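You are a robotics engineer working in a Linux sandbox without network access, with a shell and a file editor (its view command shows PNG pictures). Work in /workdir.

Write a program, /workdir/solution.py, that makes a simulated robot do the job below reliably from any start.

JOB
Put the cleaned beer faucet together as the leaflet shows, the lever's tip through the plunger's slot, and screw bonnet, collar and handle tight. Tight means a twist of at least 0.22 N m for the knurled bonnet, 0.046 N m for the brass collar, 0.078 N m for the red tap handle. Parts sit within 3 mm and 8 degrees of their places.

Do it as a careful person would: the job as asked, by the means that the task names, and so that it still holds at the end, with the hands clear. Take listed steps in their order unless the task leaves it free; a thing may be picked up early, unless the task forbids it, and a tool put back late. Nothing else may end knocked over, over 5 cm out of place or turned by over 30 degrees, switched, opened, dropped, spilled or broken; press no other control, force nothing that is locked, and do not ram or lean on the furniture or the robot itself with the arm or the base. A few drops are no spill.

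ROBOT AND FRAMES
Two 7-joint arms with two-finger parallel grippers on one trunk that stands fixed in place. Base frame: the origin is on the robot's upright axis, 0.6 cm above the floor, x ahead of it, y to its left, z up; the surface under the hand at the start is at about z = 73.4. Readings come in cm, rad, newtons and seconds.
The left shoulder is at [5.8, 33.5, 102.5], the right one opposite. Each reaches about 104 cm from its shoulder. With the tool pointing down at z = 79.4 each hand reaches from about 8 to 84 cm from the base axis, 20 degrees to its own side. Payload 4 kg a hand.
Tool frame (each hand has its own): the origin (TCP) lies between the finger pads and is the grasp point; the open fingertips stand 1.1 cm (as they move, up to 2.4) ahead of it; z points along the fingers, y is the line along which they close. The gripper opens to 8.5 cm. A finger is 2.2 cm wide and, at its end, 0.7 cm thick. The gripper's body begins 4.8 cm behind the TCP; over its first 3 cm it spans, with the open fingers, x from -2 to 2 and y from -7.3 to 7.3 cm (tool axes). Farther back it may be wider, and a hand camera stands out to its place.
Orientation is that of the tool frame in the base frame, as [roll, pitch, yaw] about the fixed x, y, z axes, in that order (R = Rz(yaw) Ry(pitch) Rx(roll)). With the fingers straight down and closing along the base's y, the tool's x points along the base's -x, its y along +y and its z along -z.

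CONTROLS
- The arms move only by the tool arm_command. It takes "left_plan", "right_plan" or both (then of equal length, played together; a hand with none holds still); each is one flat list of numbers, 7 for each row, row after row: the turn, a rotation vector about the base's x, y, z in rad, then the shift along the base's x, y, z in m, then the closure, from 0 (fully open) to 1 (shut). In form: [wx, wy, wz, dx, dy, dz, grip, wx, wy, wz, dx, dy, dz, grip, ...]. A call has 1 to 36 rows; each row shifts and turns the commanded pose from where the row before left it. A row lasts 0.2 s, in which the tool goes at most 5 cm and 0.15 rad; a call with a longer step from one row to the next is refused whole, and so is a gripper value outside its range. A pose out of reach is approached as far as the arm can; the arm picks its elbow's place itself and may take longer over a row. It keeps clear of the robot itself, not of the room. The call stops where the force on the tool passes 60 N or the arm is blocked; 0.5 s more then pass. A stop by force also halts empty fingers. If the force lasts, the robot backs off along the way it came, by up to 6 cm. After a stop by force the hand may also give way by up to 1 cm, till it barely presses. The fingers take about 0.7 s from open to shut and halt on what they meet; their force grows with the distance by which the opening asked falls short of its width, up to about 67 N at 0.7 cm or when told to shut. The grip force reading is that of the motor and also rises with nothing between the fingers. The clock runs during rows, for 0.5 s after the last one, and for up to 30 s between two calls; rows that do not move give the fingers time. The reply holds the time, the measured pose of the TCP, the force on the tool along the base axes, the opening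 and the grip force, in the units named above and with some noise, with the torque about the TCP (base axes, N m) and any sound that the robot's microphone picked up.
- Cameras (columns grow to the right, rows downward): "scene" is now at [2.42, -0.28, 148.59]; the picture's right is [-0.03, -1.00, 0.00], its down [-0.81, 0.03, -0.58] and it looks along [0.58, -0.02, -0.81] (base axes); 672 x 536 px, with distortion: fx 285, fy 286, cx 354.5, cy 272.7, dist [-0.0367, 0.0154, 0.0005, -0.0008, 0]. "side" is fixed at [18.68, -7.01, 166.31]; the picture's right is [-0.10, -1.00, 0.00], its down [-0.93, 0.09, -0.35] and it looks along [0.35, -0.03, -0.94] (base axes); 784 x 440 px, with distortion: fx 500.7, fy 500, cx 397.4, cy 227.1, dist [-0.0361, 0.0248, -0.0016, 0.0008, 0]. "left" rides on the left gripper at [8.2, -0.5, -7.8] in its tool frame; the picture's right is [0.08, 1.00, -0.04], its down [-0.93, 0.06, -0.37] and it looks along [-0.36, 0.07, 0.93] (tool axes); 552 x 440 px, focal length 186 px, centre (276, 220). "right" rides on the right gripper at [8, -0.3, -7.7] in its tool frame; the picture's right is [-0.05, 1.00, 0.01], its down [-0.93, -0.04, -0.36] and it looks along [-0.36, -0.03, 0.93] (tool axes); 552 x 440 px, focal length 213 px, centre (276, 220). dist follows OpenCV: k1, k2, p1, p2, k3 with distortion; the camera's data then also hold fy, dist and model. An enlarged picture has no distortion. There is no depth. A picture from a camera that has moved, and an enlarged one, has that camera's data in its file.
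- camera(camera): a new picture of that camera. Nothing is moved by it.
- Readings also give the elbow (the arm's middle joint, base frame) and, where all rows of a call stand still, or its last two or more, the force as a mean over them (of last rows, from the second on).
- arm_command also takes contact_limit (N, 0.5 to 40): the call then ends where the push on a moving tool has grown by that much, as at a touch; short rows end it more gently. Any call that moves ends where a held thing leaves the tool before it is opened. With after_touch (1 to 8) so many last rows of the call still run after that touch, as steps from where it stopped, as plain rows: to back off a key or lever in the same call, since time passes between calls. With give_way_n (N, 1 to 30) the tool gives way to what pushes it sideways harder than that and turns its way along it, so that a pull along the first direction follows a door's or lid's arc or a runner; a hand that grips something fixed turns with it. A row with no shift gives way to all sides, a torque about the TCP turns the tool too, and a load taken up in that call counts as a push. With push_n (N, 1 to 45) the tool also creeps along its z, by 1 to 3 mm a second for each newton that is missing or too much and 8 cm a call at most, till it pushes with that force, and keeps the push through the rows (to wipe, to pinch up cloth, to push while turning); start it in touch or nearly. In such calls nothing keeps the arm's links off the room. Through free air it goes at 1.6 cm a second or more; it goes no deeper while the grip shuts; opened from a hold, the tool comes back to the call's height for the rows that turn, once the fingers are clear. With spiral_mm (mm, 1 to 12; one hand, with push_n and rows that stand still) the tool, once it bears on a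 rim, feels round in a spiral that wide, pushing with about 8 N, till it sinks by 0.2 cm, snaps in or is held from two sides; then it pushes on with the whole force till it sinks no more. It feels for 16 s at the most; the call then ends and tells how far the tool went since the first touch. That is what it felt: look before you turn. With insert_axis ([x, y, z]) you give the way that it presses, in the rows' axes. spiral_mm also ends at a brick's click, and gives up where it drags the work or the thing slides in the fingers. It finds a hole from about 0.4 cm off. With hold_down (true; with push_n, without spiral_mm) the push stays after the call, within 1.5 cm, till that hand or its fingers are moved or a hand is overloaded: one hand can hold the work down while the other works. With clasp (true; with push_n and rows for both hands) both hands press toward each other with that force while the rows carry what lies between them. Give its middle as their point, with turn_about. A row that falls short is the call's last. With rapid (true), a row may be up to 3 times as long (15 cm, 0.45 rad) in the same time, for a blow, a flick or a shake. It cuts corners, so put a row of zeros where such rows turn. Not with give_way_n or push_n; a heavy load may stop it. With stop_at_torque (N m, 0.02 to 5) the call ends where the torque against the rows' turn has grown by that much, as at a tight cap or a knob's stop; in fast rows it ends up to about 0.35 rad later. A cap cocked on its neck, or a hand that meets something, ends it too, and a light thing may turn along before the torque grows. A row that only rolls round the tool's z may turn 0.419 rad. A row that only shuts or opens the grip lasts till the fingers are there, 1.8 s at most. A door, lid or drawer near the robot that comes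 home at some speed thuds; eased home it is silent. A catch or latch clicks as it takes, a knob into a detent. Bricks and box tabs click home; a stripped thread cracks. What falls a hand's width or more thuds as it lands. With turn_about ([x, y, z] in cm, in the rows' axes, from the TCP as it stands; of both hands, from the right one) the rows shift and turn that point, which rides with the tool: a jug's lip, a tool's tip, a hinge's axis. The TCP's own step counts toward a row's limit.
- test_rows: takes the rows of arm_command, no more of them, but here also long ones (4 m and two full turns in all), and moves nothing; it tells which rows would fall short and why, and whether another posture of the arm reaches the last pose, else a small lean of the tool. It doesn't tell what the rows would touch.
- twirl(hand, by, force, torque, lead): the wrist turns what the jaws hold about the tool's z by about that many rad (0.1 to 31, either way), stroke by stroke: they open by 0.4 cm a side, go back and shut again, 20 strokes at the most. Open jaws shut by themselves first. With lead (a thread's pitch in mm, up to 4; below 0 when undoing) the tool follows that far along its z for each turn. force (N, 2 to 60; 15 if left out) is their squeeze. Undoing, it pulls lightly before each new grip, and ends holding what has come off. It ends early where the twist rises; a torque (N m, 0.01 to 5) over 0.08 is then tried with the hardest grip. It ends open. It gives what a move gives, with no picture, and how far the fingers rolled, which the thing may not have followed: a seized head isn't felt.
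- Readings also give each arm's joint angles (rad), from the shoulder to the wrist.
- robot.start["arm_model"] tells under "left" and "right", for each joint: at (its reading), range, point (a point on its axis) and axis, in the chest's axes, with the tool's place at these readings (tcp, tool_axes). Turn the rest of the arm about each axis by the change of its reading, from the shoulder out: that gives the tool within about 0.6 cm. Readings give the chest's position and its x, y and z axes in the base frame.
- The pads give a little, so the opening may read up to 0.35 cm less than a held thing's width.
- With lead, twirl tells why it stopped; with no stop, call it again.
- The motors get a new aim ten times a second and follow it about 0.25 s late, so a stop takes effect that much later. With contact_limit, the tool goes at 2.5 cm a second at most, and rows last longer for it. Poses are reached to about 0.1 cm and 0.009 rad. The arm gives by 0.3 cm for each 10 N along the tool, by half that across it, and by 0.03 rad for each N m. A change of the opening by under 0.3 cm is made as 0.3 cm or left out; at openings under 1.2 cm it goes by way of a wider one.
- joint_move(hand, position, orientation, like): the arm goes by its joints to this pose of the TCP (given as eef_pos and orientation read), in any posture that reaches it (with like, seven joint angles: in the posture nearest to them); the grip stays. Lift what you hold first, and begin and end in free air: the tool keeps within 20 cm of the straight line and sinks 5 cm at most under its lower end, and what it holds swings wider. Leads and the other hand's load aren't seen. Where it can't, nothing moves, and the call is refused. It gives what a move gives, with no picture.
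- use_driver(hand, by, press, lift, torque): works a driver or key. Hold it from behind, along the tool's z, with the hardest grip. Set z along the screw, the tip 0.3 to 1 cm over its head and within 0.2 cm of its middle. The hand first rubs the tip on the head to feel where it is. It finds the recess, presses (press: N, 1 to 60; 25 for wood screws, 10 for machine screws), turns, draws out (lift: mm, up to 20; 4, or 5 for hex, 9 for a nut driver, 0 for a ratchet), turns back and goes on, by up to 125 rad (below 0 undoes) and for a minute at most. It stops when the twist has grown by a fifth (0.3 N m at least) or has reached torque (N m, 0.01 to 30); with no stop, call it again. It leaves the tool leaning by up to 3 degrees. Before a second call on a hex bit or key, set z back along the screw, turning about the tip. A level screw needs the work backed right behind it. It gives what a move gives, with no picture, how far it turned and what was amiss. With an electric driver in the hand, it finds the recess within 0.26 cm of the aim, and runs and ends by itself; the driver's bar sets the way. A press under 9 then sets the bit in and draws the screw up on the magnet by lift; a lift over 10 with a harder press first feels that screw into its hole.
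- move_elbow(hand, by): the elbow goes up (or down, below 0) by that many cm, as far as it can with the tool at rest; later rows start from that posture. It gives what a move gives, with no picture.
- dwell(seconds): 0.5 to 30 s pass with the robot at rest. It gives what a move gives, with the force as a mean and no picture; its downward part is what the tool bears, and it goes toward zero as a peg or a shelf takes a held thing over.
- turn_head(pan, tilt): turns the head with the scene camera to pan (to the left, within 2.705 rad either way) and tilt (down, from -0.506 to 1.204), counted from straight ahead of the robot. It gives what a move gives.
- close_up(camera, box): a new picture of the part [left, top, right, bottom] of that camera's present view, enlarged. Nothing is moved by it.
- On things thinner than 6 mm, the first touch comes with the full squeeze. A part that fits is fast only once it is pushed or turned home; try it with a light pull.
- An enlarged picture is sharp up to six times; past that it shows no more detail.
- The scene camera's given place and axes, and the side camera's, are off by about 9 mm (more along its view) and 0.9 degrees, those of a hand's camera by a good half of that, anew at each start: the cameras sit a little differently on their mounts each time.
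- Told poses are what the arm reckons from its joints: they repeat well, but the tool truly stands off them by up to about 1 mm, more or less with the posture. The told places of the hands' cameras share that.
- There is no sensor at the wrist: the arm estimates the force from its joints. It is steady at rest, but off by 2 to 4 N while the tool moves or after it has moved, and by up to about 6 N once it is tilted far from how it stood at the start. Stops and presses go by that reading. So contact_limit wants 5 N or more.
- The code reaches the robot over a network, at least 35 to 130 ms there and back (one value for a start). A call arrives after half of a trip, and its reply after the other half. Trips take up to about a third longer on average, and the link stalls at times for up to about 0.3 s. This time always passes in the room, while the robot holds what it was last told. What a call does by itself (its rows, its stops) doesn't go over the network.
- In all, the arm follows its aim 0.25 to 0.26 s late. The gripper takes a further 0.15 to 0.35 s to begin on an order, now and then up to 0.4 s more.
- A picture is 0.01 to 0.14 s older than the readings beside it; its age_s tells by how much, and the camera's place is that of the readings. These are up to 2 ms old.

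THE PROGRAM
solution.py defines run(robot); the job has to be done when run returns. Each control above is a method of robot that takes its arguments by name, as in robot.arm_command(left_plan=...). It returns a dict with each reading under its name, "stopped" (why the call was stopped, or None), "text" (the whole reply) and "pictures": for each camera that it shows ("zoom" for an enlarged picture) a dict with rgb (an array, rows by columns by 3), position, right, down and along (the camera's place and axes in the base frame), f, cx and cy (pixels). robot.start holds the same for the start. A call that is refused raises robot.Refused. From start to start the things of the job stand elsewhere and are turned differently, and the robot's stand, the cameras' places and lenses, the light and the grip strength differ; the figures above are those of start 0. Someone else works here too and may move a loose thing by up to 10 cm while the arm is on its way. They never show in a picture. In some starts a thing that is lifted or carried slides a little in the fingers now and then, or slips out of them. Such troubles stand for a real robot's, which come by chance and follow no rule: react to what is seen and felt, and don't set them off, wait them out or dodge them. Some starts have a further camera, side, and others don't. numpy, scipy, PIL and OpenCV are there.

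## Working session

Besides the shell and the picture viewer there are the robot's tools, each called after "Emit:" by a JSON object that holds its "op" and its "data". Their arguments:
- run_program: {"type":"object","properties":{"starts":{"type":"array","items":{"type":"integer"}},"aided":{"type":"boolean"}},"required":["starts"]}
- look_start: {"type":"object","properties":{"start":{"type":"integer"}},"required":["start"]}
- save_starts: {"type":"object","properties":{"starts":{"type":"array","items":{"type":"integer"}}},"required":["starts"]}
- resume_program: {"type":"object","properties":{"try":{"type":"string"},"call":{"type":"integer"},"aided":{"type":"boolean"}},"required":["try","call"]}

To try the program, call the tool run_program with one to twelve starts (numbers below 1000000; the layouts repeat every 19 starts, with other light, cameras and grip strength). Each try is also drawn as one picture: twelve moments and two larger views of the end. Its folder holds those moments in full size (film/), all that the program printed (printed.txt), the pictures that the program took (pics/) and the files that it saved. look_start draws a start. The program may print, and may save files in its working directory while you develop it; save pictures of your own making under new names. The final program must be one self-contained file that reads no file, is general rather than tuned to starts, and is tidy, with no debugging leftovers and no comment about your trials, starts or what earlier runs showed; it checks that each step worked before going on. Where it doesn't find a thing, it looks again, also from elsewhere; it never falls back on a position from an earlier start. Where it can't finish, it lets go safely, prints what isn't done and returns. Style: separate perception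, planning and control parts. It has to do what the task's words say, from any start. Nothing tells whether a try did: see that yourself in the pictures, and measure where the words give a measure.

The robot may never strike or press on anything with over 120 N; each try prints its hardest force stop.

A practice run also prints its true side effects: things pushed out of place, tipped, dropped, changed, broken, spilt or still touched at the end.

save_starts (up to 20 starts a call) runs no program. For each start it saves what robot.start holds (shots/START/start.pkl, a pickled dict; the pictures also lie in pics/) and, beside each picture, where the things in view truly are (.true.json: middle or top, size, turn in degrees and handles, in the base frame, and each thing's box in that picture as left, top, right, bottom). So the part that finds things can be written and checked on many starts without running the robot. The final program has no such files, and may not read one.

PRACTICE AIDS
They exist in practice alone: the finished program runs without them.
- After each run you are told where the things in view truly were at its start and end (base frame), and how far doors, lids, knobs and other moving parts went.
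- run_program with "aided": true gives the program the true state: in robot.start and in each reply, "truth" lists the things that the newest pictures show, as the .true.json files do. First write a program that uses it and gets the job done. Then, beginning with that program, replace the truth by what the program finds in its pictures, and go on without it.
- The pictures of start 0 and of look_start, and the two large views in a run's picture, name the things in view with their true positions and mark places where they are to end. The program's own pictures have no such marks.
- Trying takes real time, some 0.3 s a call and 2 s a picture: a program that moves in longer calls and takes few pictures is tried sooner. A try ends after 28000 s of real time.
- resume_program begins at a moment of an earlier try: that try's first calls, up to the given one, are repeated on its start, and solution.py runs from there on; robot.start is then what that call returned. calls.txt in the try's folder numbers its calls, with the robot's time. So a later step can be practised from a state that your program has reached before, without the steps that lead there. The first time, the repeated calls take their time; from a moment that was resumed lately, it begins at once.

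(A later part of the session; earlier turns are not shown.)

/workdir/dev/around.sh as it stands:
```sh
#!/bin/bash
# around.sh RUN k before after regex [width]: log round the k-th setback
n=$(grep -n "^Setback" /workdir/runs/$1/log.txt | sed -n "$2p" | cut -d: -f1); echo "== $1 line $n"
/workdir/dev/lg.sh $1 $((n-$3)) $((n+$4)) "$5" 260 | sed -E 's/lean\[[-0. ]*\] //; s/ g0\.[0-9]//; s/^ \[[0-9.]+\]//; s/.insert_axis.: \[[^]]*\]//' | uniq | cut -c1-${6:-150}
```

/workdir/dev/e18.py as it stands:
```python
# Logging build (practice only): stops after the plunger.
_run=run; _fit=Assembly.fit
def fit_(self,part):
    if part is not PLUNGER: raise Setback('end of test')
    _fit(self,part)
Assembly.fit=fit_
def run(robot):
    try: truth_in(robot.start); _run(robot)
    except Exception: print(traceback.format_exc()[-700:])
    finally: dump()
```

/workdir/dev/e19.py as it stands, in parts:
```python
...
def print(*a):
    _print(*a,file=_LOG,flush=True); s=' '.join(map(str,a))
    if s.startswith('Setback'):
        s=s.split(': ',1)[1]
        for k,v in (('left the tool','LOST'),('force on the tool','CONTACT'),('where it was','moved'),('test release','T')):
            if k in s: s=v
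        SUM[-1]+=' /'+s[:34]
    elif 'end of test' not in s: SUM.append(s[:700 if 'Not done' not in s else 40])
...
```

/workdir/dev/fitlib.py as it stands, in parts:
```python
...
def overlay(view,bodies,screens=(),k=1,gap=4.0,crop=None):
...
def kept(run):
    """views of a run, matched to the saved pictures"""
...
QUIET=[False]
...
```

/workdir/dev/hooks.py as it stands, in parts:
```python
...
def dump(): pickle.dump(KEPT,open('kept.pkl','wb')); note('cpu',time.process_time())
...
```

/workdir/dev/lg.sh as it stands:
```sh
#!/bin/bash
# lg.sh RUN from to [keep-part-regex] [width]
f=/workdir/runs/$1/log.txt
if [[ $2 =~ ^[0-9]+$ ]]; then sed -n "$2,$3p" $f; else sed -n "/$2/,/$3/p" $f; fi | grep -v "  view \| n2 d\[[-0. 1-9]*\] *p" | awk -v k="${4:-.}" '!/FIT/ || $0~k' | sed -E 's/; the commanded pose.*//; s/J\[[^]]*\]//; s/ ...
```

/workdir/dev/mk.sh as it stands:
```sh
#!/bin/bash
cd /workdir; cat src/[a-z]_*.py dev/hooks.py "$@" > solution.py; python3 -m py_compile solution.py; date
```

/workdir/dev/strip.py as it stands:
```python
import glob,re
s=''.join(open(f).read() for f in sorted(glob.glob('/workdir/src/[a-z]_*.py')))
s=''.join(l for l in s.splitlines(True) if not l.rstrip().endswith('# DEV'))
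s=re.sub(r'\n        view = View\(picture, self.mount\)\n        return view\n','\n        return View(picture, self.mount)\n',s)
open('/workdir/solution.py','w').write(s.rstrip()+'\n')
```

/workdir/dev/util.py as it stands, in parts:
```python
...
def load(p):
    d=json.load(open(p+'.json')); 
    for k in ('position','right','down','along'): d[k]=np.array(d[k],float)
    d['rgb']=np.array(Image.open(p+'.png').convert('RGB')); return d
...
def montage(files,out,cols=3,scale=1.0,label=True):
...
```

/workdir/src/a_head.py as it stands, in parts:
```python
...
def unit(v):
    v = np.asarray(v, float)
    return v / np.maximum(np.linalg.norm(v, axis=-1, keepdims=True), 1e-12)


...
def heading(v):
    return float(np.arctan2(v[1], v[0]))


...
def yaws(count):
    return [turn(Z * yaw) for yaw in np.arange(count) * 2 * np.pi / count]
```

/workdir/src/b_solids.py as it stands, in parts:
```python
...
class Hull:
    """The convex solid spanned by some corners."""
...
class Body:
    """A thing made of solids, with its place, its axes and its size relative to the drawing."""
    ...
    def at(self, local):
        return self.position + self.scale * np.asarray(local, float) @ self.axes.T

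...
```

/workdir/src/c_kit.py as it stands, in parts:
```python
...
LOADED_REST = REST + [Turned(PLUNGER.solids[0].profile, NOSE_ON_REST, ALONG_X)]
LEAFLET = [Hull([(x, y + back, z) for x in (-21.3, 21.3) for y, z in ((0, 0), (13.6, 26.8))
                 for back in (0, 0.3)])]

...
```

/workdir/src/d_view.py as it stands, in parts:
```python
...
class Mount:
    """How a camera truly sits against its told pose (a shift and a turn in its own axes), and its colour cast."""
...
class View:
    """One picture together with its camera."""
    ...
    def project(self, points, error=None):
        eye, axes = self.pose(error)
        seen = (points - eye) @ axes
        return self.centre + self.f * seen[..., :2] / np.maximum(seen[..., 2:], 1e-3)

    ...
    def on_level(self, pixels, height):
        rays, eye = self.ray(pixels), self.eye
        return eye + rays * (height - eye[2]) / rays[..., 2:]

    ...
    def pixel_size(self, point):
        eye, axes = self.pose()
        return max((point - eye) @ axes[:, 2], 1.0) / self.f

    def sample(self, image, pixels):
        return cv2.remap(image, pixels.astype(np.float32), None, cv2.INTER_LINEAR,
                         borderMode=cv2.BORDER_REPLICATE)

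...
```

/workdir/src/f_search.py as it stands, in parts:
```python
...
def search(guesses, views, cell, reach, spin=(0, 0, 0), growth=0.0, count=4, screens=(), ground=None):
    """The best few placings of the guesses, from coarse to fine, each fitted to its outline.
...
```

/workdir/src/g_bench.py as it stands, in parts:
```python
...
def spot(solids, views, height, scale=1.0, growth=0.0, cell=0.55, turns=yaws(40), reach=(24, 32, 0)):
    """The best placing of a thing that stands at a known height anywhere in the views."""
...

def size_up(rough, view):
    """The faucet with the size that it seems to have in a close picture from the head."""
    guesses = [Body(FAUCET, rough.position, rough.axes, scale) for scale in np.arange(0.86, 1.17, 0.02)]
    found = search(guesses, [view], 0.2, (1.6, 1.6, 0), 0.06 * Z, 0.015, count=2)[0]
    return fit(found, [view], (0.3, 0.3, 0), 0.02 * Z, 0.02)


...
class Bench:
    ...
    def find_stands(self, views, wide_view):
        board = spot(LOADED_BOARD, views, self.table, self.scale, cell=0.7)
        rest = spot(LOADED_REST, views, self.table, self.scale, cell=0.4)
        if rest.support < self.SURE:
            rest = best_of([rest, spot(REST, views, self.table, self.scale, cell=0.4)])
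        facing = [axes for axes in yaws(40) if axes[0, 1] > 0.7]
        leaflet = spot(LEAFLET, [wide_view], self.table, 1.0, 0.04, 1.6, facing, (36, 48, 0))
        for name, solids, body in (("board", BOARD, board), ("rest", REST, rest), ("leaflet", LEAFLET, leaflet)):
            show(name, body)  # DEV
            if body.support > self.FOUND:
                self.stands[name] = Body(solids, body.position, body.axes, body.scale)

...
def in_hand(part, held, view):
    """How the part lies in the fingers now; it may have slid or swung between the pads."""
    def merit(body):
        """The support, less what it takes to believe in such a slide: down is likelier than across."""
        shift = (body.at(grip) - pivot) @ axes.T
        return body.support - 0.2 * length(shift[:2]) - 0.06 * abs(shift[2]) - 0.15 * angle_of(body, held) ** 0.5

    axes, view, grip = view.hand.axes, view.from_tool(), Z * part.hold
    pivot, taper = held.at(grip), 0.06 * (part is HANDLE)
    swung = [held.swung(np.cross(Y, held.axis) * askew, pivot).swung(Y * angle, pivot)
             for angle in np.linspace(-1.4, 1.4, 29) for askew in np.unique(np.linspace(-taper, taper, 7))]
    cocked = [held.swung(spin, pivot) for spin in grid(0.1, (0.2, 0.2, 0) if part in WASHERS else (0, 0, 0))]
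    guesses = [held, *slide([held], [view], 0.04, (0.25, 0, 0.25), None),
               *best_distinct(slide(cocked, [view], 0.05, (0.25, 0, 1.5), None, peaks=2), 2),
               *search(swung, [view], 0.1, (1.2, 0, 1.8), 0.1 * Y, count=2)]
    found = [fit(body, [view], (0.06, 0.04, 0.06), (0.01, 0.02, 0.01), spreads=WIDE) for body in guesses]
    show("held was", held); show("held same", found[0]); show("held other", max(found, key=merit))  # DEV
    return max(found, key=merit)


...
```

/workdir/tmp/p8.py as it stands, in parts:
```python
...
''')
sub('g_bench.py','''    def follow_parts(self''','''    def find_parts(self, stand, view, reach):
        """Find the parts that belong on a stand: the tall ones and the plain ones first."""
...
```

View /workdir/tmp/a.png

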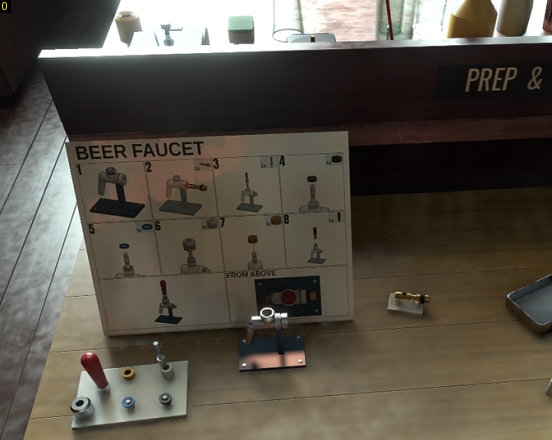

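```bash
cd /workdir && cat > dev/t34.py <<'E'
# one wide view per run -> tmp/wide.pkl
exec(open('/workdir/dev/fitlib.py').read()); QUIET[0]=True
import re
out=[]; seen=set(); T=[]
for f in sorted(glob.glob('/workdir/runs/*/kept.pkl'))[::-1]:
    run=f.split('/')[-2]; s=int(run.split('start')[1]); L=open(f[:-8]+'log.txt').read()
    m=re.search(r'FIT leaflet \[([^]]*)\] x \[([^]]*)\].* s([\d.]+) sup([\d.]+)',L)
    if s in seen or not m or run<'026': continue
    seen.add(s); v=kept(run)[int(re.findall(r'    view (\d+)',L[:m.start()])[-1])]
    p=np.array(m[1].split(),float); x=unit(np.array(m[2].split(),float))
    out.append((s,dict(v.k['pic'],rgb=v.rgb),v.k['e'],p,x,float(m[3]),float(m[4])))
    if (p[0]>92 or p[0]<70) and len(T)<8: T.append(overlay(v,[Body(LEAFLET,p,np.column_stack([x,np.cross(Z,x),Z]),float(m[3]))],k=2,gap=1.0))
pickle.dump(out,open('/workdir/tmp/wide.pkl','wb')); print(len(out),[(o[0],o[3][:2].round().tolist()) for o in out if not 70<o[3][0]<92])
montage([cv2.resize(t,(420,336),interpolation=cv2.INTER_AREA) for t in T],'/workdir/tmp/a.png',cols=4,scale=1)
E
python3 dev/t34.py; sed -n '/^def match/,/^def spot(/p' src/f_search.py
```

```text
def match(body, offsets, view, cell):
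    """How well the body's outline lies on the view's edges, for each of the offsets."""
    def scores(offsets):
        x, y, z = (np.float32(offsets @ axis)[:, None] + np.float32(sights @ axis) for axis in axes.T)
        zoom = np.float32(view.f / shrink) / np.maximum(z, 1)
        columns = np.clip(x * zoom + centre[0], 0, maps.shape[2] - 1).astype(np.int32)
        rows = np.clip(y * zoom + centre[1], 0, maps.shape[1] - 1).astype(np.int32)
        return maps[bearing, rows, columns] @ np.float32(weights / max(weights.sum(), 1e-6))

    points, tangents = body.outline(view.eye, body.extent / 14)
    shrink = max(1, round(cell / view.pixel_size(body.position)))
    maps, centre = edge_maps(view, shrink), np.float32((view.centre + 0.5) / shrink + 1)
    along = view.project(body.at(points + 0.01 * tangents)) - view.project(body.at(points))
    bearing = np.round(np.arctan2(-along[:, 0], along[:, 1]) * BEARINGS / np.pi).astype(int) % BEARINGS
    eye, axes = view.pose()
    sights, weights = body.at(points) - eye, np.linalg.norm(along, axis=1)
    return np.concatenate([scores(offsets[first:first + 256]) for first in range(0, len(offsets), 256)])


def grid(cell, reach):
    """Offsets `cell` apart, up to `reach` either way along x, y and z."""
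    steps = [cell * np.arange(-round(r / cell), round(r / cell) + 1) for r in reach]
    return np.stack(np.meshgrid(*steps), axis=-1).reshape(-1, 3)


def best_distinct(bodies, count):
    kept = []
    for body in sorted(bodies, key=lambda body: -body.support):
        if len(kept) < count and not any(
                length(body.position - other.position) < body.extent / 4
                and length(body.axes - other.axes) < 0.6 for other in kept):
            kept.append(body)
    return kept


def slide(guesses, views, cell, reach, ground, peaks=1):
    """Each guess shifted, by up to `reach` and along the ground, to where it matches the views best."""
    found = []
    for guess in guesses:
        offsets = grid(cell, reach)
        if ground:
            offsets[:, 2] += ground(guess.middle + offsets) - ground(guess.middle)
        scores = np.mean([match(guess, offsets, view, cell) for view in views], axis=0)
        for _ in range(peaks):
            best = scores.argmax()
            if scores[best] > -1:
                found.append(guess.moved(offsets[best]))
                found[-1].support = float(scores[best])
                scores[np.linalg.norm(offsets - offsets[best], axis=1) < guess.extent / 2] = -1
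    return found


def search(guesses, views, cell, reach, spin=(0, 0, 0), growth=0.0, count=4, screens=(), ground=None):
    """The best few placings of the guesses, from coarse to fine, each fitted to its outline.

    `spin` is the turn from one guess to the next, and `growth` how far their size may be off.
    """
    free, spin = np.sign(reach), np.array(spin, float)
    beam = best_distinct(slide(guesses, views, cell, reach, ground, max(3, 5 * count // len(guesses))), 5 * count)
    variants = [body.moved(spin=spin * share, growth=more) for body in beam
                for share in ((-1 / 3, 0, 1 / 3) if spin.any() else (0,)) for more in {-growth, 0, growth}]
    beam = best_distinct(slide(variants, views, cell / 2.5, 1.6 * cell * free, ground), count)
    first = max(cell / 2.5 / views[0].pixel_size(beam[0].position), 2)
    spreads = np.geomspace(first, 1.5, 4)
    return best_distinct([fit(body, views, cell * free, spin / 2, growth / 2, screens, spreads)
                          for body in beam], count)

Traceback (most recent call last):
  File "/workdir/dev/t34.py", line 6, in <module>
    run=f.split('/')[-2]; s=int(run.split('start')[1]); L=open(f[:-8]+'log.txt').read()
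                                                          ~~~~^^^^^^^^^^^^^^^^^^
FileNotFoundError: [Errno 2] No such file or directory: '/workdir/runs/006_start9/log.txt'
```

View /workdir/tmp/a.png

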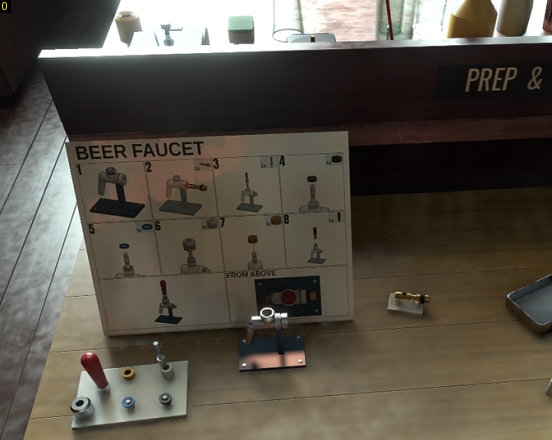

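```bash
cd /workdir && sed -i "s#runs/\*/kept.pkl#runs/0[3-5]*/kept.pkl#" dev/t34.py && python3 dev/t34.py
```

```text
88 [(217, [116.0, -24.0]), (206, [111.0, -14.0]), (194, [105.0, -39.0]), (187, [108.0, -13.0]), (184, [108.0, -42.0]), (137, [108.0, 3.0]), (130, [106.0, -24.0]), (175, [105.0, -39.0]), (168, [109.0, -13.0]), (143, [105.0, -42.0]), (141, [115.0, -23.0]), (160, [117.0, -24.0]), (156, [105.0, -39.0]), (153, [106.0, 23.0]), (149, [109.0, -14.0]), (124, [106.0, -42.0]), (122, [117.0, -24.0]), (118, [106.0, -40.0]), (112, [98.0, 26.0])]
```

View /workdir/tmp/a.png

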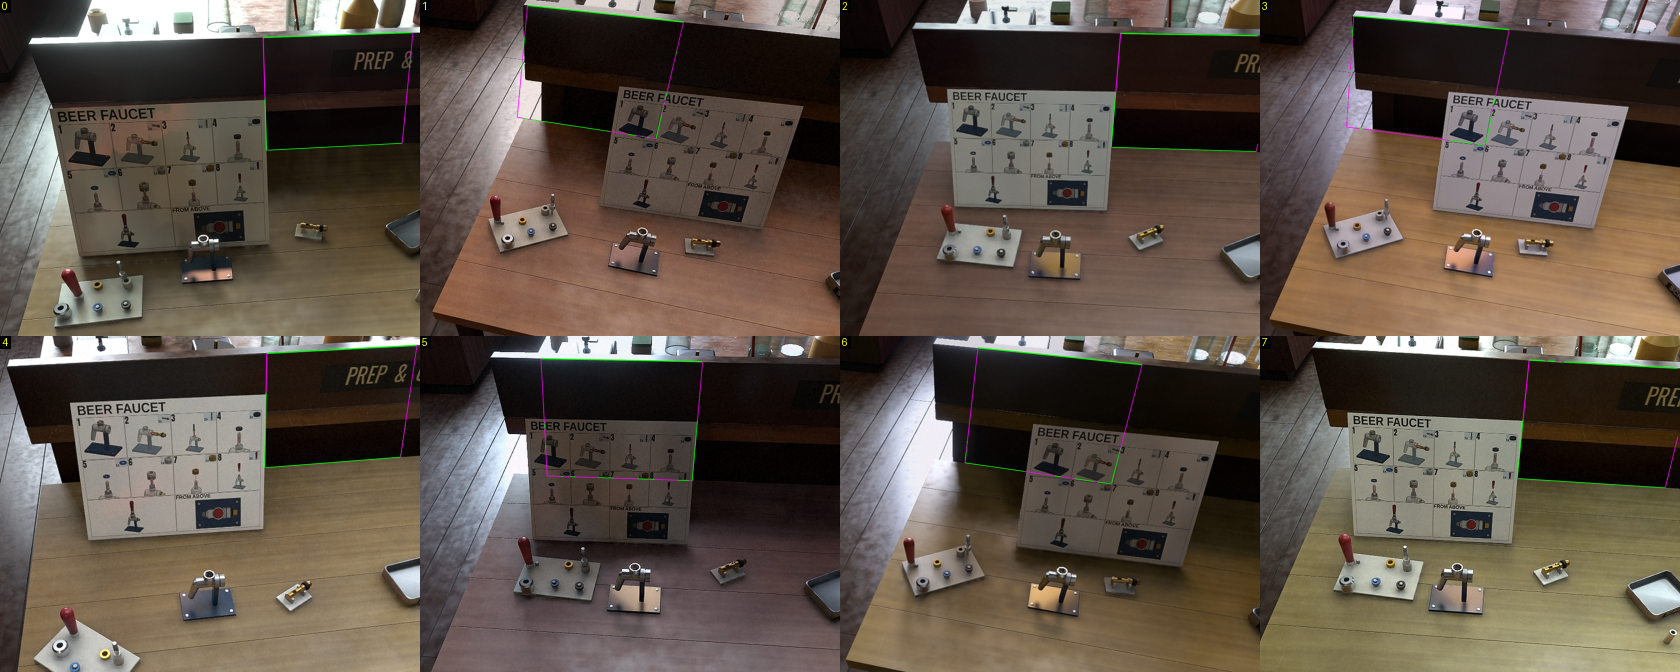

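```bash
cd /workdir && python3 - <<'E'
def sub(p,a,b):
    p='src/'+p; s=open(p).read(); assert s.count(a)==1,a; open(p,'w').write(s.replace(a,b))
sub('g_bench.py','''        facing = [axes for axes in yaws(40) if axes[0, 1] > 0.7]
        leaflet = spot(LEAFLET, [wide_view], self.table, 1.0, 0.04, 1.6, facing, (36, 48, 0))
''','''        leaflet = spot_leaflet(wide_view, self.table)
''')
sub('f_search.py','''def size_up(rough, view):''','''def spot_leaflet(view, table):
    """The leaflet: of the outlines that fit well, the one round a pale sheet."""
    def paleness(body):
        return np.percentile(view.sample(view.tone, view.project(body.at(sheet))).min(axis=2), 25)

    sheet = [[x * X + up * LEAFLET_TOP for x in np.linspace(-20, 20, 15)] for up in np.linspace(0.05, 0.95, 12)]
    guesses = [Body(LEAFLET, view.on_level(view.size / 2, table), axes, scale)
               for axes in yaws(80) if axes[0, 1] > 0.7 for scale in (0.95, 1.03)]
    found = search(guesses, [view], 1.6, (36, 48, 0), Z * np.pi / 40, 0.03, count=12)
    return max(found, key=lambda body: body.support ** 2 * paleness(body))


def size_up(rough, view):''')
sub('c_kit.py','''LEAFLET = [Hull([(x, y + back, z) for x in (-21.3, 21.3) for y, z in ((0, 0), (13.6, 26.8))
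                 for back in (0, 0.3)])]''','''LEAFLET_TOP = np.array([0, 13.6, 26.8])
LEAFLET = [Hull([up * LEAFLET_TOP + (x, back, 0) for x in (-21.3, 21.3) for up in (0, 1) for back in (0, 0.3)])]''')
E
cat > dev/t35.py <<'E'
exec(open('/workdir/dev/fitlib.py').read()); QUIET[0]=True
import time,collections
k=int(sys.argv[1]); R=collections.defaultdict(list); t=time.process_time(); n=0
for s,pic,e,p,x,sc,sup in pickle.load(open('/workdir/tmp/wide.pkl','rb')):
    if s%19%2!=k: continue
    b=spot_leaflet(View(pic,Mount(e)),p[2]); n+=1; R[s%19].append((s,*b.position[:2],np.degrees(heading(b.axes[:,0])),b.scale,b.support))
for l in sorted(R):
    a=np.array(R[l]); m=np.median(a,0); print(l,len(a),m[1:].round(2),'ptp',np.ptp(a[:,1:4],axis=0).round(1),'minsup %.2f'%a[:,5].min())
print('cpu each',(time.process_time()-t)/n)
E
export OMP_NUM_THREADS=1; python3 dev/t35.py 0 > tmp/o1.txt 2>&1 & python3 dev/t35.py 1 > tmp/o2.txt 2>&1; wait; cat tmp/o1.txt tmp/o2.txt
```

```text
Traceback (most recent call last):
  File "/workdir/dev/t35.py", line 6, in <module>
    b=spot_leaflet(View(pic,Mount(e)),p[2]); n+=1; R[s%19].append((s,*b.position[:2],np.degrees(heading(b.axes[:,0])),b.scale,b.support))
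      ^^^^^^^^^^^^
NameError: name 'spot_leaflet' is not defined. Did you mean: 'spot_faucet'?
Traceback (most recent call last):
  File "/workdir/dev/t35.py", line 6, in <module>
    b=spot_leaflet(View(pic,Mount(e)),p[2]); n+=1; R[s%19].append((s,*b.position[:2],np.degrees(heading(b.axes[:,0])),b.scale,b.support))
      ^^^^^^^^^^^^
NameError: name 'spot_leaflet' is not defined. Did you mean: 'spot_faucet'?Traceback (most recent call last):
  File "<stdin>", line 7, in <module>
  File "<stdin>", line 2, in sub
AssertionError: def size_up(rough, view):
```

```bash
cd /workdir && grep -ln "def size_up" src/*.py && python3 - <<'E'
import glob
def sub(a,b):
    p,=[f for f in glob.glob('src/*.py') if a in open(f).read()]; s=open(p).read(); assert s.count(a)==1,a; open(p,'w').write(s.replace(a,b))
sub('''def size_up(rough, view):''','''def spot_leaflet(view, table):
    """The leaflet: of the outlines that fit well, the one round a pale sheet."""
    def paleness(body):
        return np.percentile(view.sample(view.tone, view.project(body.at(sheet))).min(axis=2), 25)

    sheet = [[x * X + up * LEAFLET_TOP for x in np.linspace(-20, 20, 15)] for up in np.linspace(0.05, 0.95, 12)]
    guesses = [Body(LEAFLET, view.on_level(view.size / 2, table), axes, scale)
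               for axes in yaws(80) if axes[0, 1] > 0.7 for scale in (0.95, 1.03)]
    found = search(guesses, [view], 1.6, (36, 48, 0), Z * np.pi / 40, 0.03, count=12)
    return max(found, key=lambda body: body.support ** 2 * paleness(body))


def size_up(rough, view):''')
sub('''LEAFLET = [Hull([(x, y + back, z) for x in (-21.3, 21.3) for y, z in ((0, 0), (13.6, 26.8))
                 for back in (0, 0.3)])]''','''LEAFLET_TOP = np.array([0, 13.6, 26.8])
LEAFLET = [Hull([up * LEAFLET_TOP + (x, back, 0) for x in (-21.3, 21.3) for up in (0, 1) for back in (0, 0.3)])]''')
E
export OMP_NUM_THREADS=1; python3 dev/t35.py 0 > tmp/o1.txt 2>&1 & python3 dev/t35.py 1 > tmp/o2.txt 2>&1; wait; cat tmp/o1.txt tmp/o2.txt
```

```text
src/g_bench.py
0 5 [ 74.51  -3.68 -77.65   1.03   0.84] ptp [0.6 0.6 0.5] minsup 0.80
2 4 [ 73.93   3.09 -90.4    1.06   0.79] ptp [0.7 0.5 1.1] minsup 0.70
4 5 [ 81.51   5.06 -93.01   0.92   0.79] ptp [1.1 0.9 1.2] minsup 0.68
6 4 [ 79.1   -0.28 -95.2    1.03   0.83] ptp [1.3 1.1 0.9] minsup 0.80
8 6 [ 73.78  19.35 -83.87   1.06   0.78] ptp [7.7 2.7 0.6] minsup 0.66
10 3 [ 83.79   4.87 -92.91   1.03   0.84] ptp [0.4 0.5 0.7] minsup 0.76
12 4 [  83.28   -5.8  -115.9     1.01    0.81] ptp [1.3 0.7 1.2] minsup 0.76
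14 5 [ 80.87 -25.77 -99.63   1.03   0.76] ptp [6.5 5.5 1.3] minsup 0.62
16 6 [  73.52  -34.64 -100.49    0.92    0.78] ptp [1.2 0.6 2.4] minsup 0.61
18 5 [ 79.47  15.53 -91.23   0.95   0.84] ptp [1.1 0.3 0.7] minsup 0.79
cpu each 0.5803758568297872
1 5 [ 84.67  -9.72 -89.72   1.07   0.87] ptp [0.7 0.5 0.7] minsup 0.82
3 5 [  80.33  -20.46 -119.53    0.98    0.84] ptp [0.7 0.7 0.5] minsup 0.78
5 4 [ 81.88 -17.39 -91.2    1.     0.85] ptp [1.1 0.6 0.7] minsup 0.81
7 4 [ 79.12   3.36 -83.22   1.06   0.73] ptp [7.8 3.7 0.7] minsup 0.62
9 4 [  85.14   -3.78 -102.86    0.98    0.75] ptp [0.4 0.4 0.9] minsup 0.72
11 4 [  82.37  -17.14 -109.8     0.96    0.8 ] ptp [1.  0.6 1. ] minsup 0.73
13 5 [ 77.74   3.18 -83.51   1.03   0.82] ptp [1.3 1.  0.6] minsup 0.80
15 5 [ 87.38 -20.14 -88.59   0.95   0.84] ptp [1.  0.3 0.4] minsup 0.82
17 5 [ 71.36 -17.14 -93.07   1.06   0.8 ] ptp [1.  0.9 0.5] minsup 0.73
cpu each 0.5690196252439024
```

```bash
cd /workdir && python3 - <<'E'
p='src/g_bench.py'; s=open(p).read()
a=s.index("    guesses = [Body(LEAFLET, view.on_level"); b=s.index("    return max(found, key=lambda body: body.support ** 2")
s=s[:a]+'''    middle, found = view.on_level(view.size / 2, table), []
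    for scale in (0.91, 0.97, 1.03, 1.09):
        guesses = [Body(LEAFLET, middle, axes, scale) for axes in yaws(80) if axes[0, 1] > 0.7]
        found += search(guesses, [view], 1.6, (36, 48, 0), Z * np.pi / 40, 0.02, count=8)
'''+s[b:]
open(p,'w').write(s)
E
export OMP_NUM_THREADS=1; python3 dev/t35.py 0 > tmp/o1.txt 2>&1 & python3 dev/t35.py 1 > tmp/o2.txt 2>&1; wait; cat tmp/o1.txt tmp/o2.txt | sed -E 's/\[[^]]*\] ptp/ptp/' | tr '\n' ';'; grep -h "def blindness" -A14 src/h_plan.py; grep -h "^class Surroundings" -A14 src/h_plan.py
```

```text
0 5 ptp [1.2 0.7 0.4] minsup 0.78;2 4 ptp [1.5 1.  0.2] minsup 0.75;4 5 ptp [0.7 0.3 0.5] minsup 0.79;6 4 ptp [0.9 0.6 0.8] minsup 0.81;8 6 ptp [13.5  4.1  1. ] minsup 0.72;10 3 ptp [0.3 0.5 0.8] minsup 0.76;12 4 ptp [1.6 0.9 0.6] minsup 0.78;14 5 ptp [1.  1.4 0.5] minsup 0.76;16 6 ptp [1.5 0.8 1.3] minsup 0.78;18 5 ptp [1.2 0.6 0.6] minsup 0.82;cpu each 1.2843075153404255;1 5 ptp [12.9  7.9  1.3] minsup 0.79;3 5 ptp [0.9 1.2 1.2] minsup 0.77;5 4 ptp [1.2 0.8 0.8] minsup 0.81;7 4 ptp [12.5  5.2  1.1] minsup 0.73;9 4 ptp [0.9 1.  0.9] minsup 0.70;11 4 ptp [0.7 0.5 0.6] minsup 0.76;13 5 ptp [1.3 0.6 0.7] minsup 0.75;15 5 ptp [0.4 0.3 0.4] minsup 0.82;17 5 ptp [0.9 0.8 0.9] minsup 0.73;cpu each 1.243138914;    def blindness(self, hand, point):
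        """A cost for a pose from above which the hand's camera can't see the point."""
        eye = hand.at(HAND_CAMERA.corners.max(axis=0) * [0.85, 0, 1]) + 3 * Z
        return 0.7 * any(body.hides(point[None], eye)[0] for body in self.bodies)


@dataclass
class Grasp:
    hand: Body    # the tool's pose
    hold: float   # where along the part the pads close
    width: float  # between the pads, once they have closed
    low: bool     # whether the ground keeps the fingers from going as deep as they should
    cost: float


class Surroundings:
    """The things that a hand has to keep clear of."""

    def __init__(self, bench, but=None):
        self.bench, self.bodies = bench, bench.bodies(but)
        skins = [skin for body in self.bodies for skin in body.skins]
        self.points = np.vstack(skins)
        self.firsts = np.cumsum([0] + [len(skin) for skin in skins[:-1]])

    def crowding(self, hand, opening, finger_room=0.9):
        """How cramped a pose is; infinite if the hand would touch something."""
        solids = gripper(round(opening, 1))
        fingers, bulk = pads(round(opening, 1)) + solids[2:4], solids[4:] + [HAND_CAMERA]
        if min(hand.at(solid.corners)[:, 2].min() for solid in bulk) < self.bench.table + 0.8:
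            return np.inf
```

```bash
cd /workdir && cat > dev/t36.py <<'E'
exec(open('/workdir/dev/fitlib.py').read()); QUIET[0]=True
T=[]
for s,pic,e,p,x,sc,sup in pickle.load(open('/workdir/tmp/wide.pkl','rb')):
    if s%19 not in (1,7,8): continue
    v=View(pic,Mount(e)); b=spot_leaflet(v,p[2])
    if abs(b.position[0]-{1:84.7,7:79.1,8:73.8}[s%19])>3: print(s,b.position,b.scale,b.support); T.append(overlay(v,[b],k=2,gap=1.0))
montage([cv2.resize(t,(400,320),interpolation=cv2.INTER_AREA) for t in T[:4]],'/workdir/tmp/a.png',cols=4,scale=1)
E
OMP_NUM_THREADS=1 python3 dev/t36.py
```

```text
191 [ 97.04  -17.514  73.347] 0.8866770873380541 0.7961854431203809
140 [91.582 -2.312 75.018] 0.8844949755147076 0.7265316692290006
122 [85.735 15.677 73.749] 0.8872431195785903 0.7956889423918216
121 [91.9   -2.206 75.049] 0.8858867739745901 0.7783760288344
```

View /workdir/tmp/a.png

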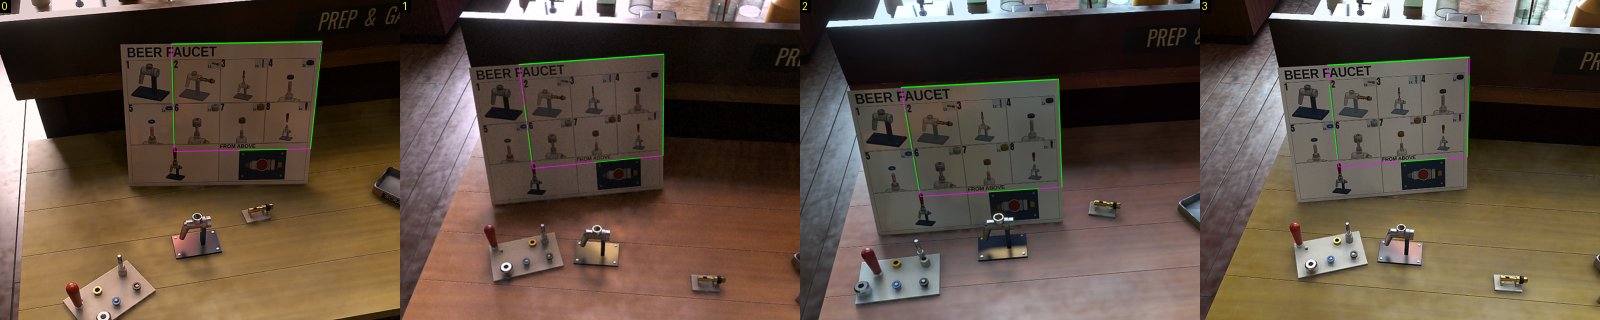

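```bash
cd /workdir && python3 - <<'E'
p='src/g_bench.py'; s=open(p).read()
a=s.index('    """The leaflet: of the outlines'); b=s.index("    sheet = [[x * X")
s=s[:a]+'''    """The leaflet: of the outlines that fit well, the widest round a pale sheet."""
    def merit(body):
        paleness = np.percentile(view.sample(view.tone, view.project(body.at(sheet))).min(axis=2), 25)
        return body.support ** 2 * paleness * body.scale / view.pixel_size(body.middle)

'''+s[b:]
s=s.replace("key=lambda body: body.support ** 2 * paleness(body))","key=merit)")
open(p,'w').write(s)
E
export OMP_NUM_THREADS=1; python3 dev/t35.py 0 > tmp/o1.txt 2>&1 & python3 dev/t35.py 1 > tmp/o2.txt 2>&1; wait; cat tmp/o1.txt tmp/o2.txt | sed -E 's/\[[^]]*\] ptp//; s/minsup//' | tr '\n' ';'; echo; sed -n 468,480p runs/057_start217/log.txt | cut -c1-60 | grep "^  \["; awk '$2>820 && $2<1000' runs/057_start217/calls.txt | grep arm | head -30 | awk '{printf $1":"$2" "}'; dev/mk.sh dev/e18.py
```

```text
0 5  [1.2 0.7 0.4]  0.78;2 4  [1.5 1.  0.2]  0.75;4 5  [0.7 0.3 0.5]  0.79;6 4  [0.9 0.6 0.8]  0.81;8 6  [13.5  4.1  1. ]  0.72;10 3  [0.3 0.5 0.8]  0.76;12 4  [1.6 0.9 0.6]  0.78;14 5  [1.  1.4 0.5]  0.76;16 6  [1.5 0.8 1.3]  0.78;18 5  [1.2 0.6 0.6]  0.82;cpu each 1.3319367583191488;1 5  [1.  0.5 1. ]  0.78;3 5  [0.9 1.2 1.2]  0.77;5 4  [1.2 0.8 0.8]  0.81;7 4  [0.6 0.8 1.4]  0.69;9 4  [0.9 1.  0.9]  0.70;11 4  [0.7 0.5 0.6]  0.76;13 5  [1.3 0.6 0.7]  0.75;15 5  [0.4 0.3 0.4]  0.82;17 5  [0.9 0.8 0.9]  0.73;cpu each 1.2797734455121952;
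  [797.9] r n18 d[-12.53   9.06   8.01]  p[71.47 -6.22 81.02
  [799.8] r n3 d[0. 0. 0.]  p[71.48 -6.23 81.01] lean[ 0.332
  [801.2] r n4 d[-1.1   0.18  4.04]  p[70.35 -5.97 85.1 ] le
  [802.0] r n1 d[-0.02  0.07  3.87]  p[70.35 -6.   88.92] le
  [806.0] r n17 d[-30.35 -52.03  11.07]  p[ 39.93 -57.98 100
218:919.7 220:929.2 222:941.1 224:950.8 226:959.1 227:962.1 228:966.8 230:976.9 232:985.9 233:989.8 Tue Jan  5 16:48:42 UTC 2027
```

```bash
cd /workdir && sed -i 's|return body.support \*\* 2 \* paleness \* body.scale / view.pixel_size(body.middle)|return paleness * (body.support * body.scale / view.pixel_size(body.middle)) ** 2|' src/g_bench.py; export OMP_NUM_THREADS=1; python3 dev/t35.py 0 > tmp/o1.txt 2>&1 & python3 dev/t35.py 1 > tmp/o2.txt 2>&1; wait; cat tmp/o1.txt tmp/o2.txt | sed -E 's/\[[^]]*\] ptp//; s/minsup.*//' | tr '\n' ';'; echo; awk '$2>790 && $2<810' runs/057_start217/calls.txt | tr '\n' ';'; dev/mk.sh dev/e18.py
```

```text
0 5  [1.2 0.7 0.4] ;2 4  [1.5 1.  0.2] ;4 5  [0.7 0.3 0.5] ;6 4  [0.9 0.6 0.8] ;8 6  [2. 1. 1.] ;10 3  [0.3 0.5 0.8] ;12 4  [1.6 0.9 0.6] ;14 5  [1.  1.4 0.5] ;16 6  [1.5 0.8 1.3] ;18 5  [1.2 0.6 0.6] ;cpu each 1.3388884488297874;1 5  [1.1 0.5 1. ] ;3 5  [0.9 1.4 0.9] ;5 4  [1.5 0.7 0.8] ;7 4  [0.6 0.8 1.4] ;9 4  [0.9 1.  0.9] ;11 4  [0.7 0.5 0.6] ;13 5  [1.3 0.6 0.7] ;15 5  [0.4 0.3 0.4] ;17 5  [0.9 0.8 0.9] ;cpu each 1.2829716417073171;
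192 790.4 s arm_command;193 791.8 s arm_command;194 793.6 s arm_command;195 795.0 s arm_command;196 796.0 s arm_command;197 797.9 s arm_command;198 799.8 s arm_command;199 801.2 s arm_command;200 802.0 s arm_command;201 806.0 s arm_command;202 806.2 s close_up;203 806.3 s close_up;204 806.5 s close_up;205 806.6 s close_up;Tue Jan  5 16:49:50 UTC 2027
```

Emit:
{"op": "resume_program", "data": {"try": "057_start217", "call": 201, "aided": true}}

```text
start 217: the program ran to its end; ended at 4957 s after 733 calls; force stops 0; side effects: none; picture: runs/058_start217/film.png
truly, at the start (base frame, cm): valve plunger middle [77.9, -14.0, 76.3], turned -100.0 degrees; ball lever middle [61.5, 29.1, 78.2], turned -60.0 degrees; black ball washer middle [54.6, 27.4, 75.9], turned -101.0 degrees; blue friction washer middle [54.0, 33.3, 75.8], turned 127.0 degrees; knurled bonnet middle [52.9, 40.3, 75.8], turned -177.0 degrees; brass collar middle [60.2, 34.9, 75.1], turned 128.0 degrees; red tap handle middle [57.5, 38.3, 78.9], turned 166.0 degrees; drying board middle [56.8, 33.6, 75.2], turned -81.0 degrees
truly, at the end (base frame, cm): valve plunger middle [76.5, -1.6, 74.8], turned -117.0 degrees; ball lever middle [61.5, 29.1, 78.2], turned -60.0 degrees; black ball washer middle [54.6, 27.4, 75.9], turned -101.0 degrees; blue friction washer middle [54.0, 33.3, 75.8], turned 127.0 degrees; knurled bonnet middle [52.9, 40.3, 75.8], turned -177.0 degrees; brass collar middle [60.2, 34.9, 75.1], turned 128.0 degrees; red tap handle middle [57.5, 38.3, 78.9], turned 166.0 degrees; white spacer middle [56.0, -50.9, 75.5], turned -135.0 degrees; rubber bumper middle [60.5, -52.5, 74.7], turned -84.0 degrees; white spacer middle [57.9, -35.7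, 75.5], turned -51.0 degrees; rubber bumper middle [68.5, -51.7, 74.7], turned -84.0 degrees; red player middle [62.3, -78.7, 74.8], turned -84.0 degrees; drying board middle [56.8, 33.6, 75.2], turned -81.0 degrees; red player middle [70.2, -77.9, 74.8], turned -84.0 degrees
Setback with the valve plunger: there is no way to take the valve plunger.
Setback with the valve plunger: the valve plunger isn't where it was.
Setback with the valve plunger: there is no way to take the valve plunger.
Setback with the valve plunger: there is no way to take the valve plunger.
Setback with the valve plunger: the valve plunger isn't where it was.
Setback with the valve plunger: the valve plunger isn't where it was.
Setback with the valve plunger: the valve plunger isn't where it was.
Setback with the valve plunger: the valve plunger isn't where it was.
Setback with the valve plunger: the valve plunger isn't where it was.
Setback with the valve plunger: stopped in row 12 (right hand): the arm was blocked (hand on something outside); the commanded pose is now the measured one.
Setback with the valve plunger: there is no way to take the valve plunger.
Setback with the valve plunger: the right hand fell short of its goal.
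Setback with the valve plunger: there is no way to take the valve plunger.
Setback with the valve plunger: there is no way to take the valve plunger.
Stopped: the valve plunger didn't go on in 14 tries. Not done: valve plunger, ball lever, black ball washer, blue friction washer, knurled bonnet, brass collar, red tap handle.
```

```bash
cd /workdir && python3 dev/strip.py && cp solution.py dev/final_059.py && ls -d runs/058*
```

```text
runs/058_start217
```

```bash
cd /workdir && grep -B2 "^## pick" runs/058_start217/log.txt | grep FIT | sed -E 's/ x \[[^]]*\]//; s/ z \[[^]]*\]//; s/ +/ /g; s/\[[0-9. ]*\] ERR.*//' | cut -c20-90 | tr '\n' ';'; echo; grep "FIT leaflet" runs/058_start217/log.txt | cut -c16-42 | tr '\n' ';'; echo; dev/around.sh 058_start217 10 3 0 "plunger" 170; dev/around.sh 058_start217 12 3 0 "plunger" 130; dev/around.sh 058_start217 2 8 0 "plunger" 130; grep -h "    def find(" -A30 src/g_bench.py | cut -c1-130; grep -n "FOUND, \|FAINT" src/g_bench.py | head -2
```

```text
[85.026 16.214 74.373] s1.055 sup0.61 0.61 0.49 ;[77.688 1.531 74.373] s1.055 sup0.60 0.6 0.51 ;[84.818 14.206 74.373] s1.055 sup0.58 0.58 0.54 ;[85.03 16.215 74.373] s1.055 sup0.43 0.62 0.54 ;[76.878 7.885 74.411] s1.055 sup0.43 0.43 0.4 ;[77.69 1.533 74.373] s1.055 sup0.43 0.62 0.5 ;[ 76.167 -44.391 74.373] s1.055 sup0.48 0.48 0.72 ;[ 76.908 -46.082 74.373] s1.055 sup0.46 0.46 0.77 ;[63.7 30.564 74.074] s1.055 sup0.45 0.45 0.43 ;[ 75.419 -57.092 74.373] s1.055 sup0.41 0.41 0.4 ;[79.296 -2.132 74.373] s1.055 sup0.42 0.42 0.77 ;[ 77.837 -67.1 74.373] s1.055 sup0.41 0.41 0.45 ;[84.813 14.203 74.373] s1.055 sup0.40 0.57 0.53 ;[ 70.847 -59.284 77.682] s1.055 sup0.39 0.39 0.41 ;
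 [72.447 20.407 73.763] x [; [72.447 20.408 73.763] x [; [72.441 20.411 73.763] x [; [72.444 20.41  73.763] x [; [72.439 20.413 73.763] x [; [72.339 20.577 73.763] x [; [72.443 20.41  73.763] x [; [72.443 20.41  73.763] x [; [72.326 20.585 73.763] x [; [72.441 20.411 73.763] x [; [72.439 20.412 73.763] x [; [72.442 20.412 73.763] x [; [72.443 20.41  73.763] x [; [72.441 20.412 73.763] x [; [72.442 20.411 73.763] x [;
== 058_start217 line 1512
## pick plunger cpu 2559
 plan plunger lying_room 12.89 right [-0. -0.15 0. -3.14] makeshift_holds 6.71
 r n12 d[35.31 -2.41 -12.65] p[72.49 -59.87 88.61] lean[0.00 -0.13] yaw-3.19 f[-5.9 3.8 4.3] w7.8 stops so far: 1 | stopped in row 12 (right hand): the arm was blocked (h
Setback with the plunger: stopped in row 12 (right hand): the arm was blocked (hand on something outside)
== 058_start217 line 1796
 r n19 d[34.53 -3.43 -11.65] p[73.92 -61.17 88.47] lean[-0.21 -0.12] yaw-4.17 f[-11.4 4.5 6.3] w3.04 g4.0 stops so far: 1
 r n4 d[-5.88 0.95 2.18] p[69.02 -60.55 90.52] lean[-0.19 -0.12] yaw-3.81 f[-0.1 2.2 1.5] w3.0 stops so far: 1
Setback with the plunger: the right hand fell short of its goal.
== 058_start217 line 347
## pick plunger cpu 530
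 plan plunger seats 2.39 right [0.24 -0.11 0. -2.00] proper_holds 1.98
 r n19 d[34.91 53.58 -11.65] p[74.94 -4.21 88.39] lean[0.24 -0.12] yaw-2.01 f[-0.8 0.6 0.6] w3.0 
 FIT plunger [77.80 1.45 74.37] z [-0.42 -0.9 0.07] sup0.33 0.33 0.88 ERR[-0.12 0.06 -0.17]
 FIT plunger [77.11 1.59 74.34] z [-0.31 -0.92 0.20] sup0.24 0.24 0.89 ERR[-0.43 0.11 0.24]
 FIT plunger [76.44 6.41 74.33] z [-0.97 0.01 0.21] sup0.33 0.33 0.54 ERR[-3.3 8.06 0.24]
 FIT plunger [76.51 6.55 74.37] z [-0.99 0.00 0.07] sup0.31 0.31 0.48 ERR[-3.3 8.16 -0.17]
Setback with the plunger: the valve plunger isn't where it was.
    def find(self, part, view, near, reach):
        """The part, if it rests in any way within `reach` of the given point."""
        at_home, loose, steep = [], [], []
        stand, others = self.stands.get(part.stand), self.bodies(but=part)
        for holder in part.holders if stand else ():
            for spin in yaws(2 if part is PLUNGER else 1):
                guess = Body(part.solids, stand.at(spin @ holder), stand.axes @ spin @ part.axes, self.scale)
                if view.shows(view.project(guess.middle)):
                    at_home += self._around(part, guess, view, 0.4)
        for posture in postures(part):
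            loose += self._resting(part, *posture, view, near, reach)
        if best_of(at_home + loose).support < self.SURE:
            steep = [self._resting(part, *posture, view, near, reach)[0] for posture in steep_postures(part)]
        propped = [best_of(self._propped(part, body, view)) for body in best_distinct(loose, 4) + steep]
        found = [body for body in loose + propped if self._has_room(part, body)]
        taken = [body.middle for other, body in self.parts.items() if other is not part]
        found = [body for body in found + at_home if all(length(body.middle - middle) > 1 for middle in taken)]
        weigh_anew(found, view, others)
        for body in at_home + propped:
            body.support *= self.USUAL if body in at_home else self._lean_weight(part, body)
        return self._likeliest(part, found, view)

    def find_parts(self, stand, view, reach):
        """Find the parts that belong on a stand: the tall ones and the plain ones first."""
        for least in (self.CERTAIN, self.FOUND):
            for part in (HANDLE, BONNET, LEVER, BLUE_WASHER, BLACK_WASHER, COLLAR, PLUNGER):
                if part.stand == stand and part not in self.parts:
                    found = self.find(part, view, self.stands[stand].position, reach)
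                    if found and found.support > least:
                        self.parts[part] = found

123:    FAINT, FOUND, PLAIN, SURE, CERTAIN = 0.28, 0.37, 0.48, 0.55, 0.68  # shares of an outline that lie on edges
328:        found = self.track(part, view, 0.8, self.FAINT)
```

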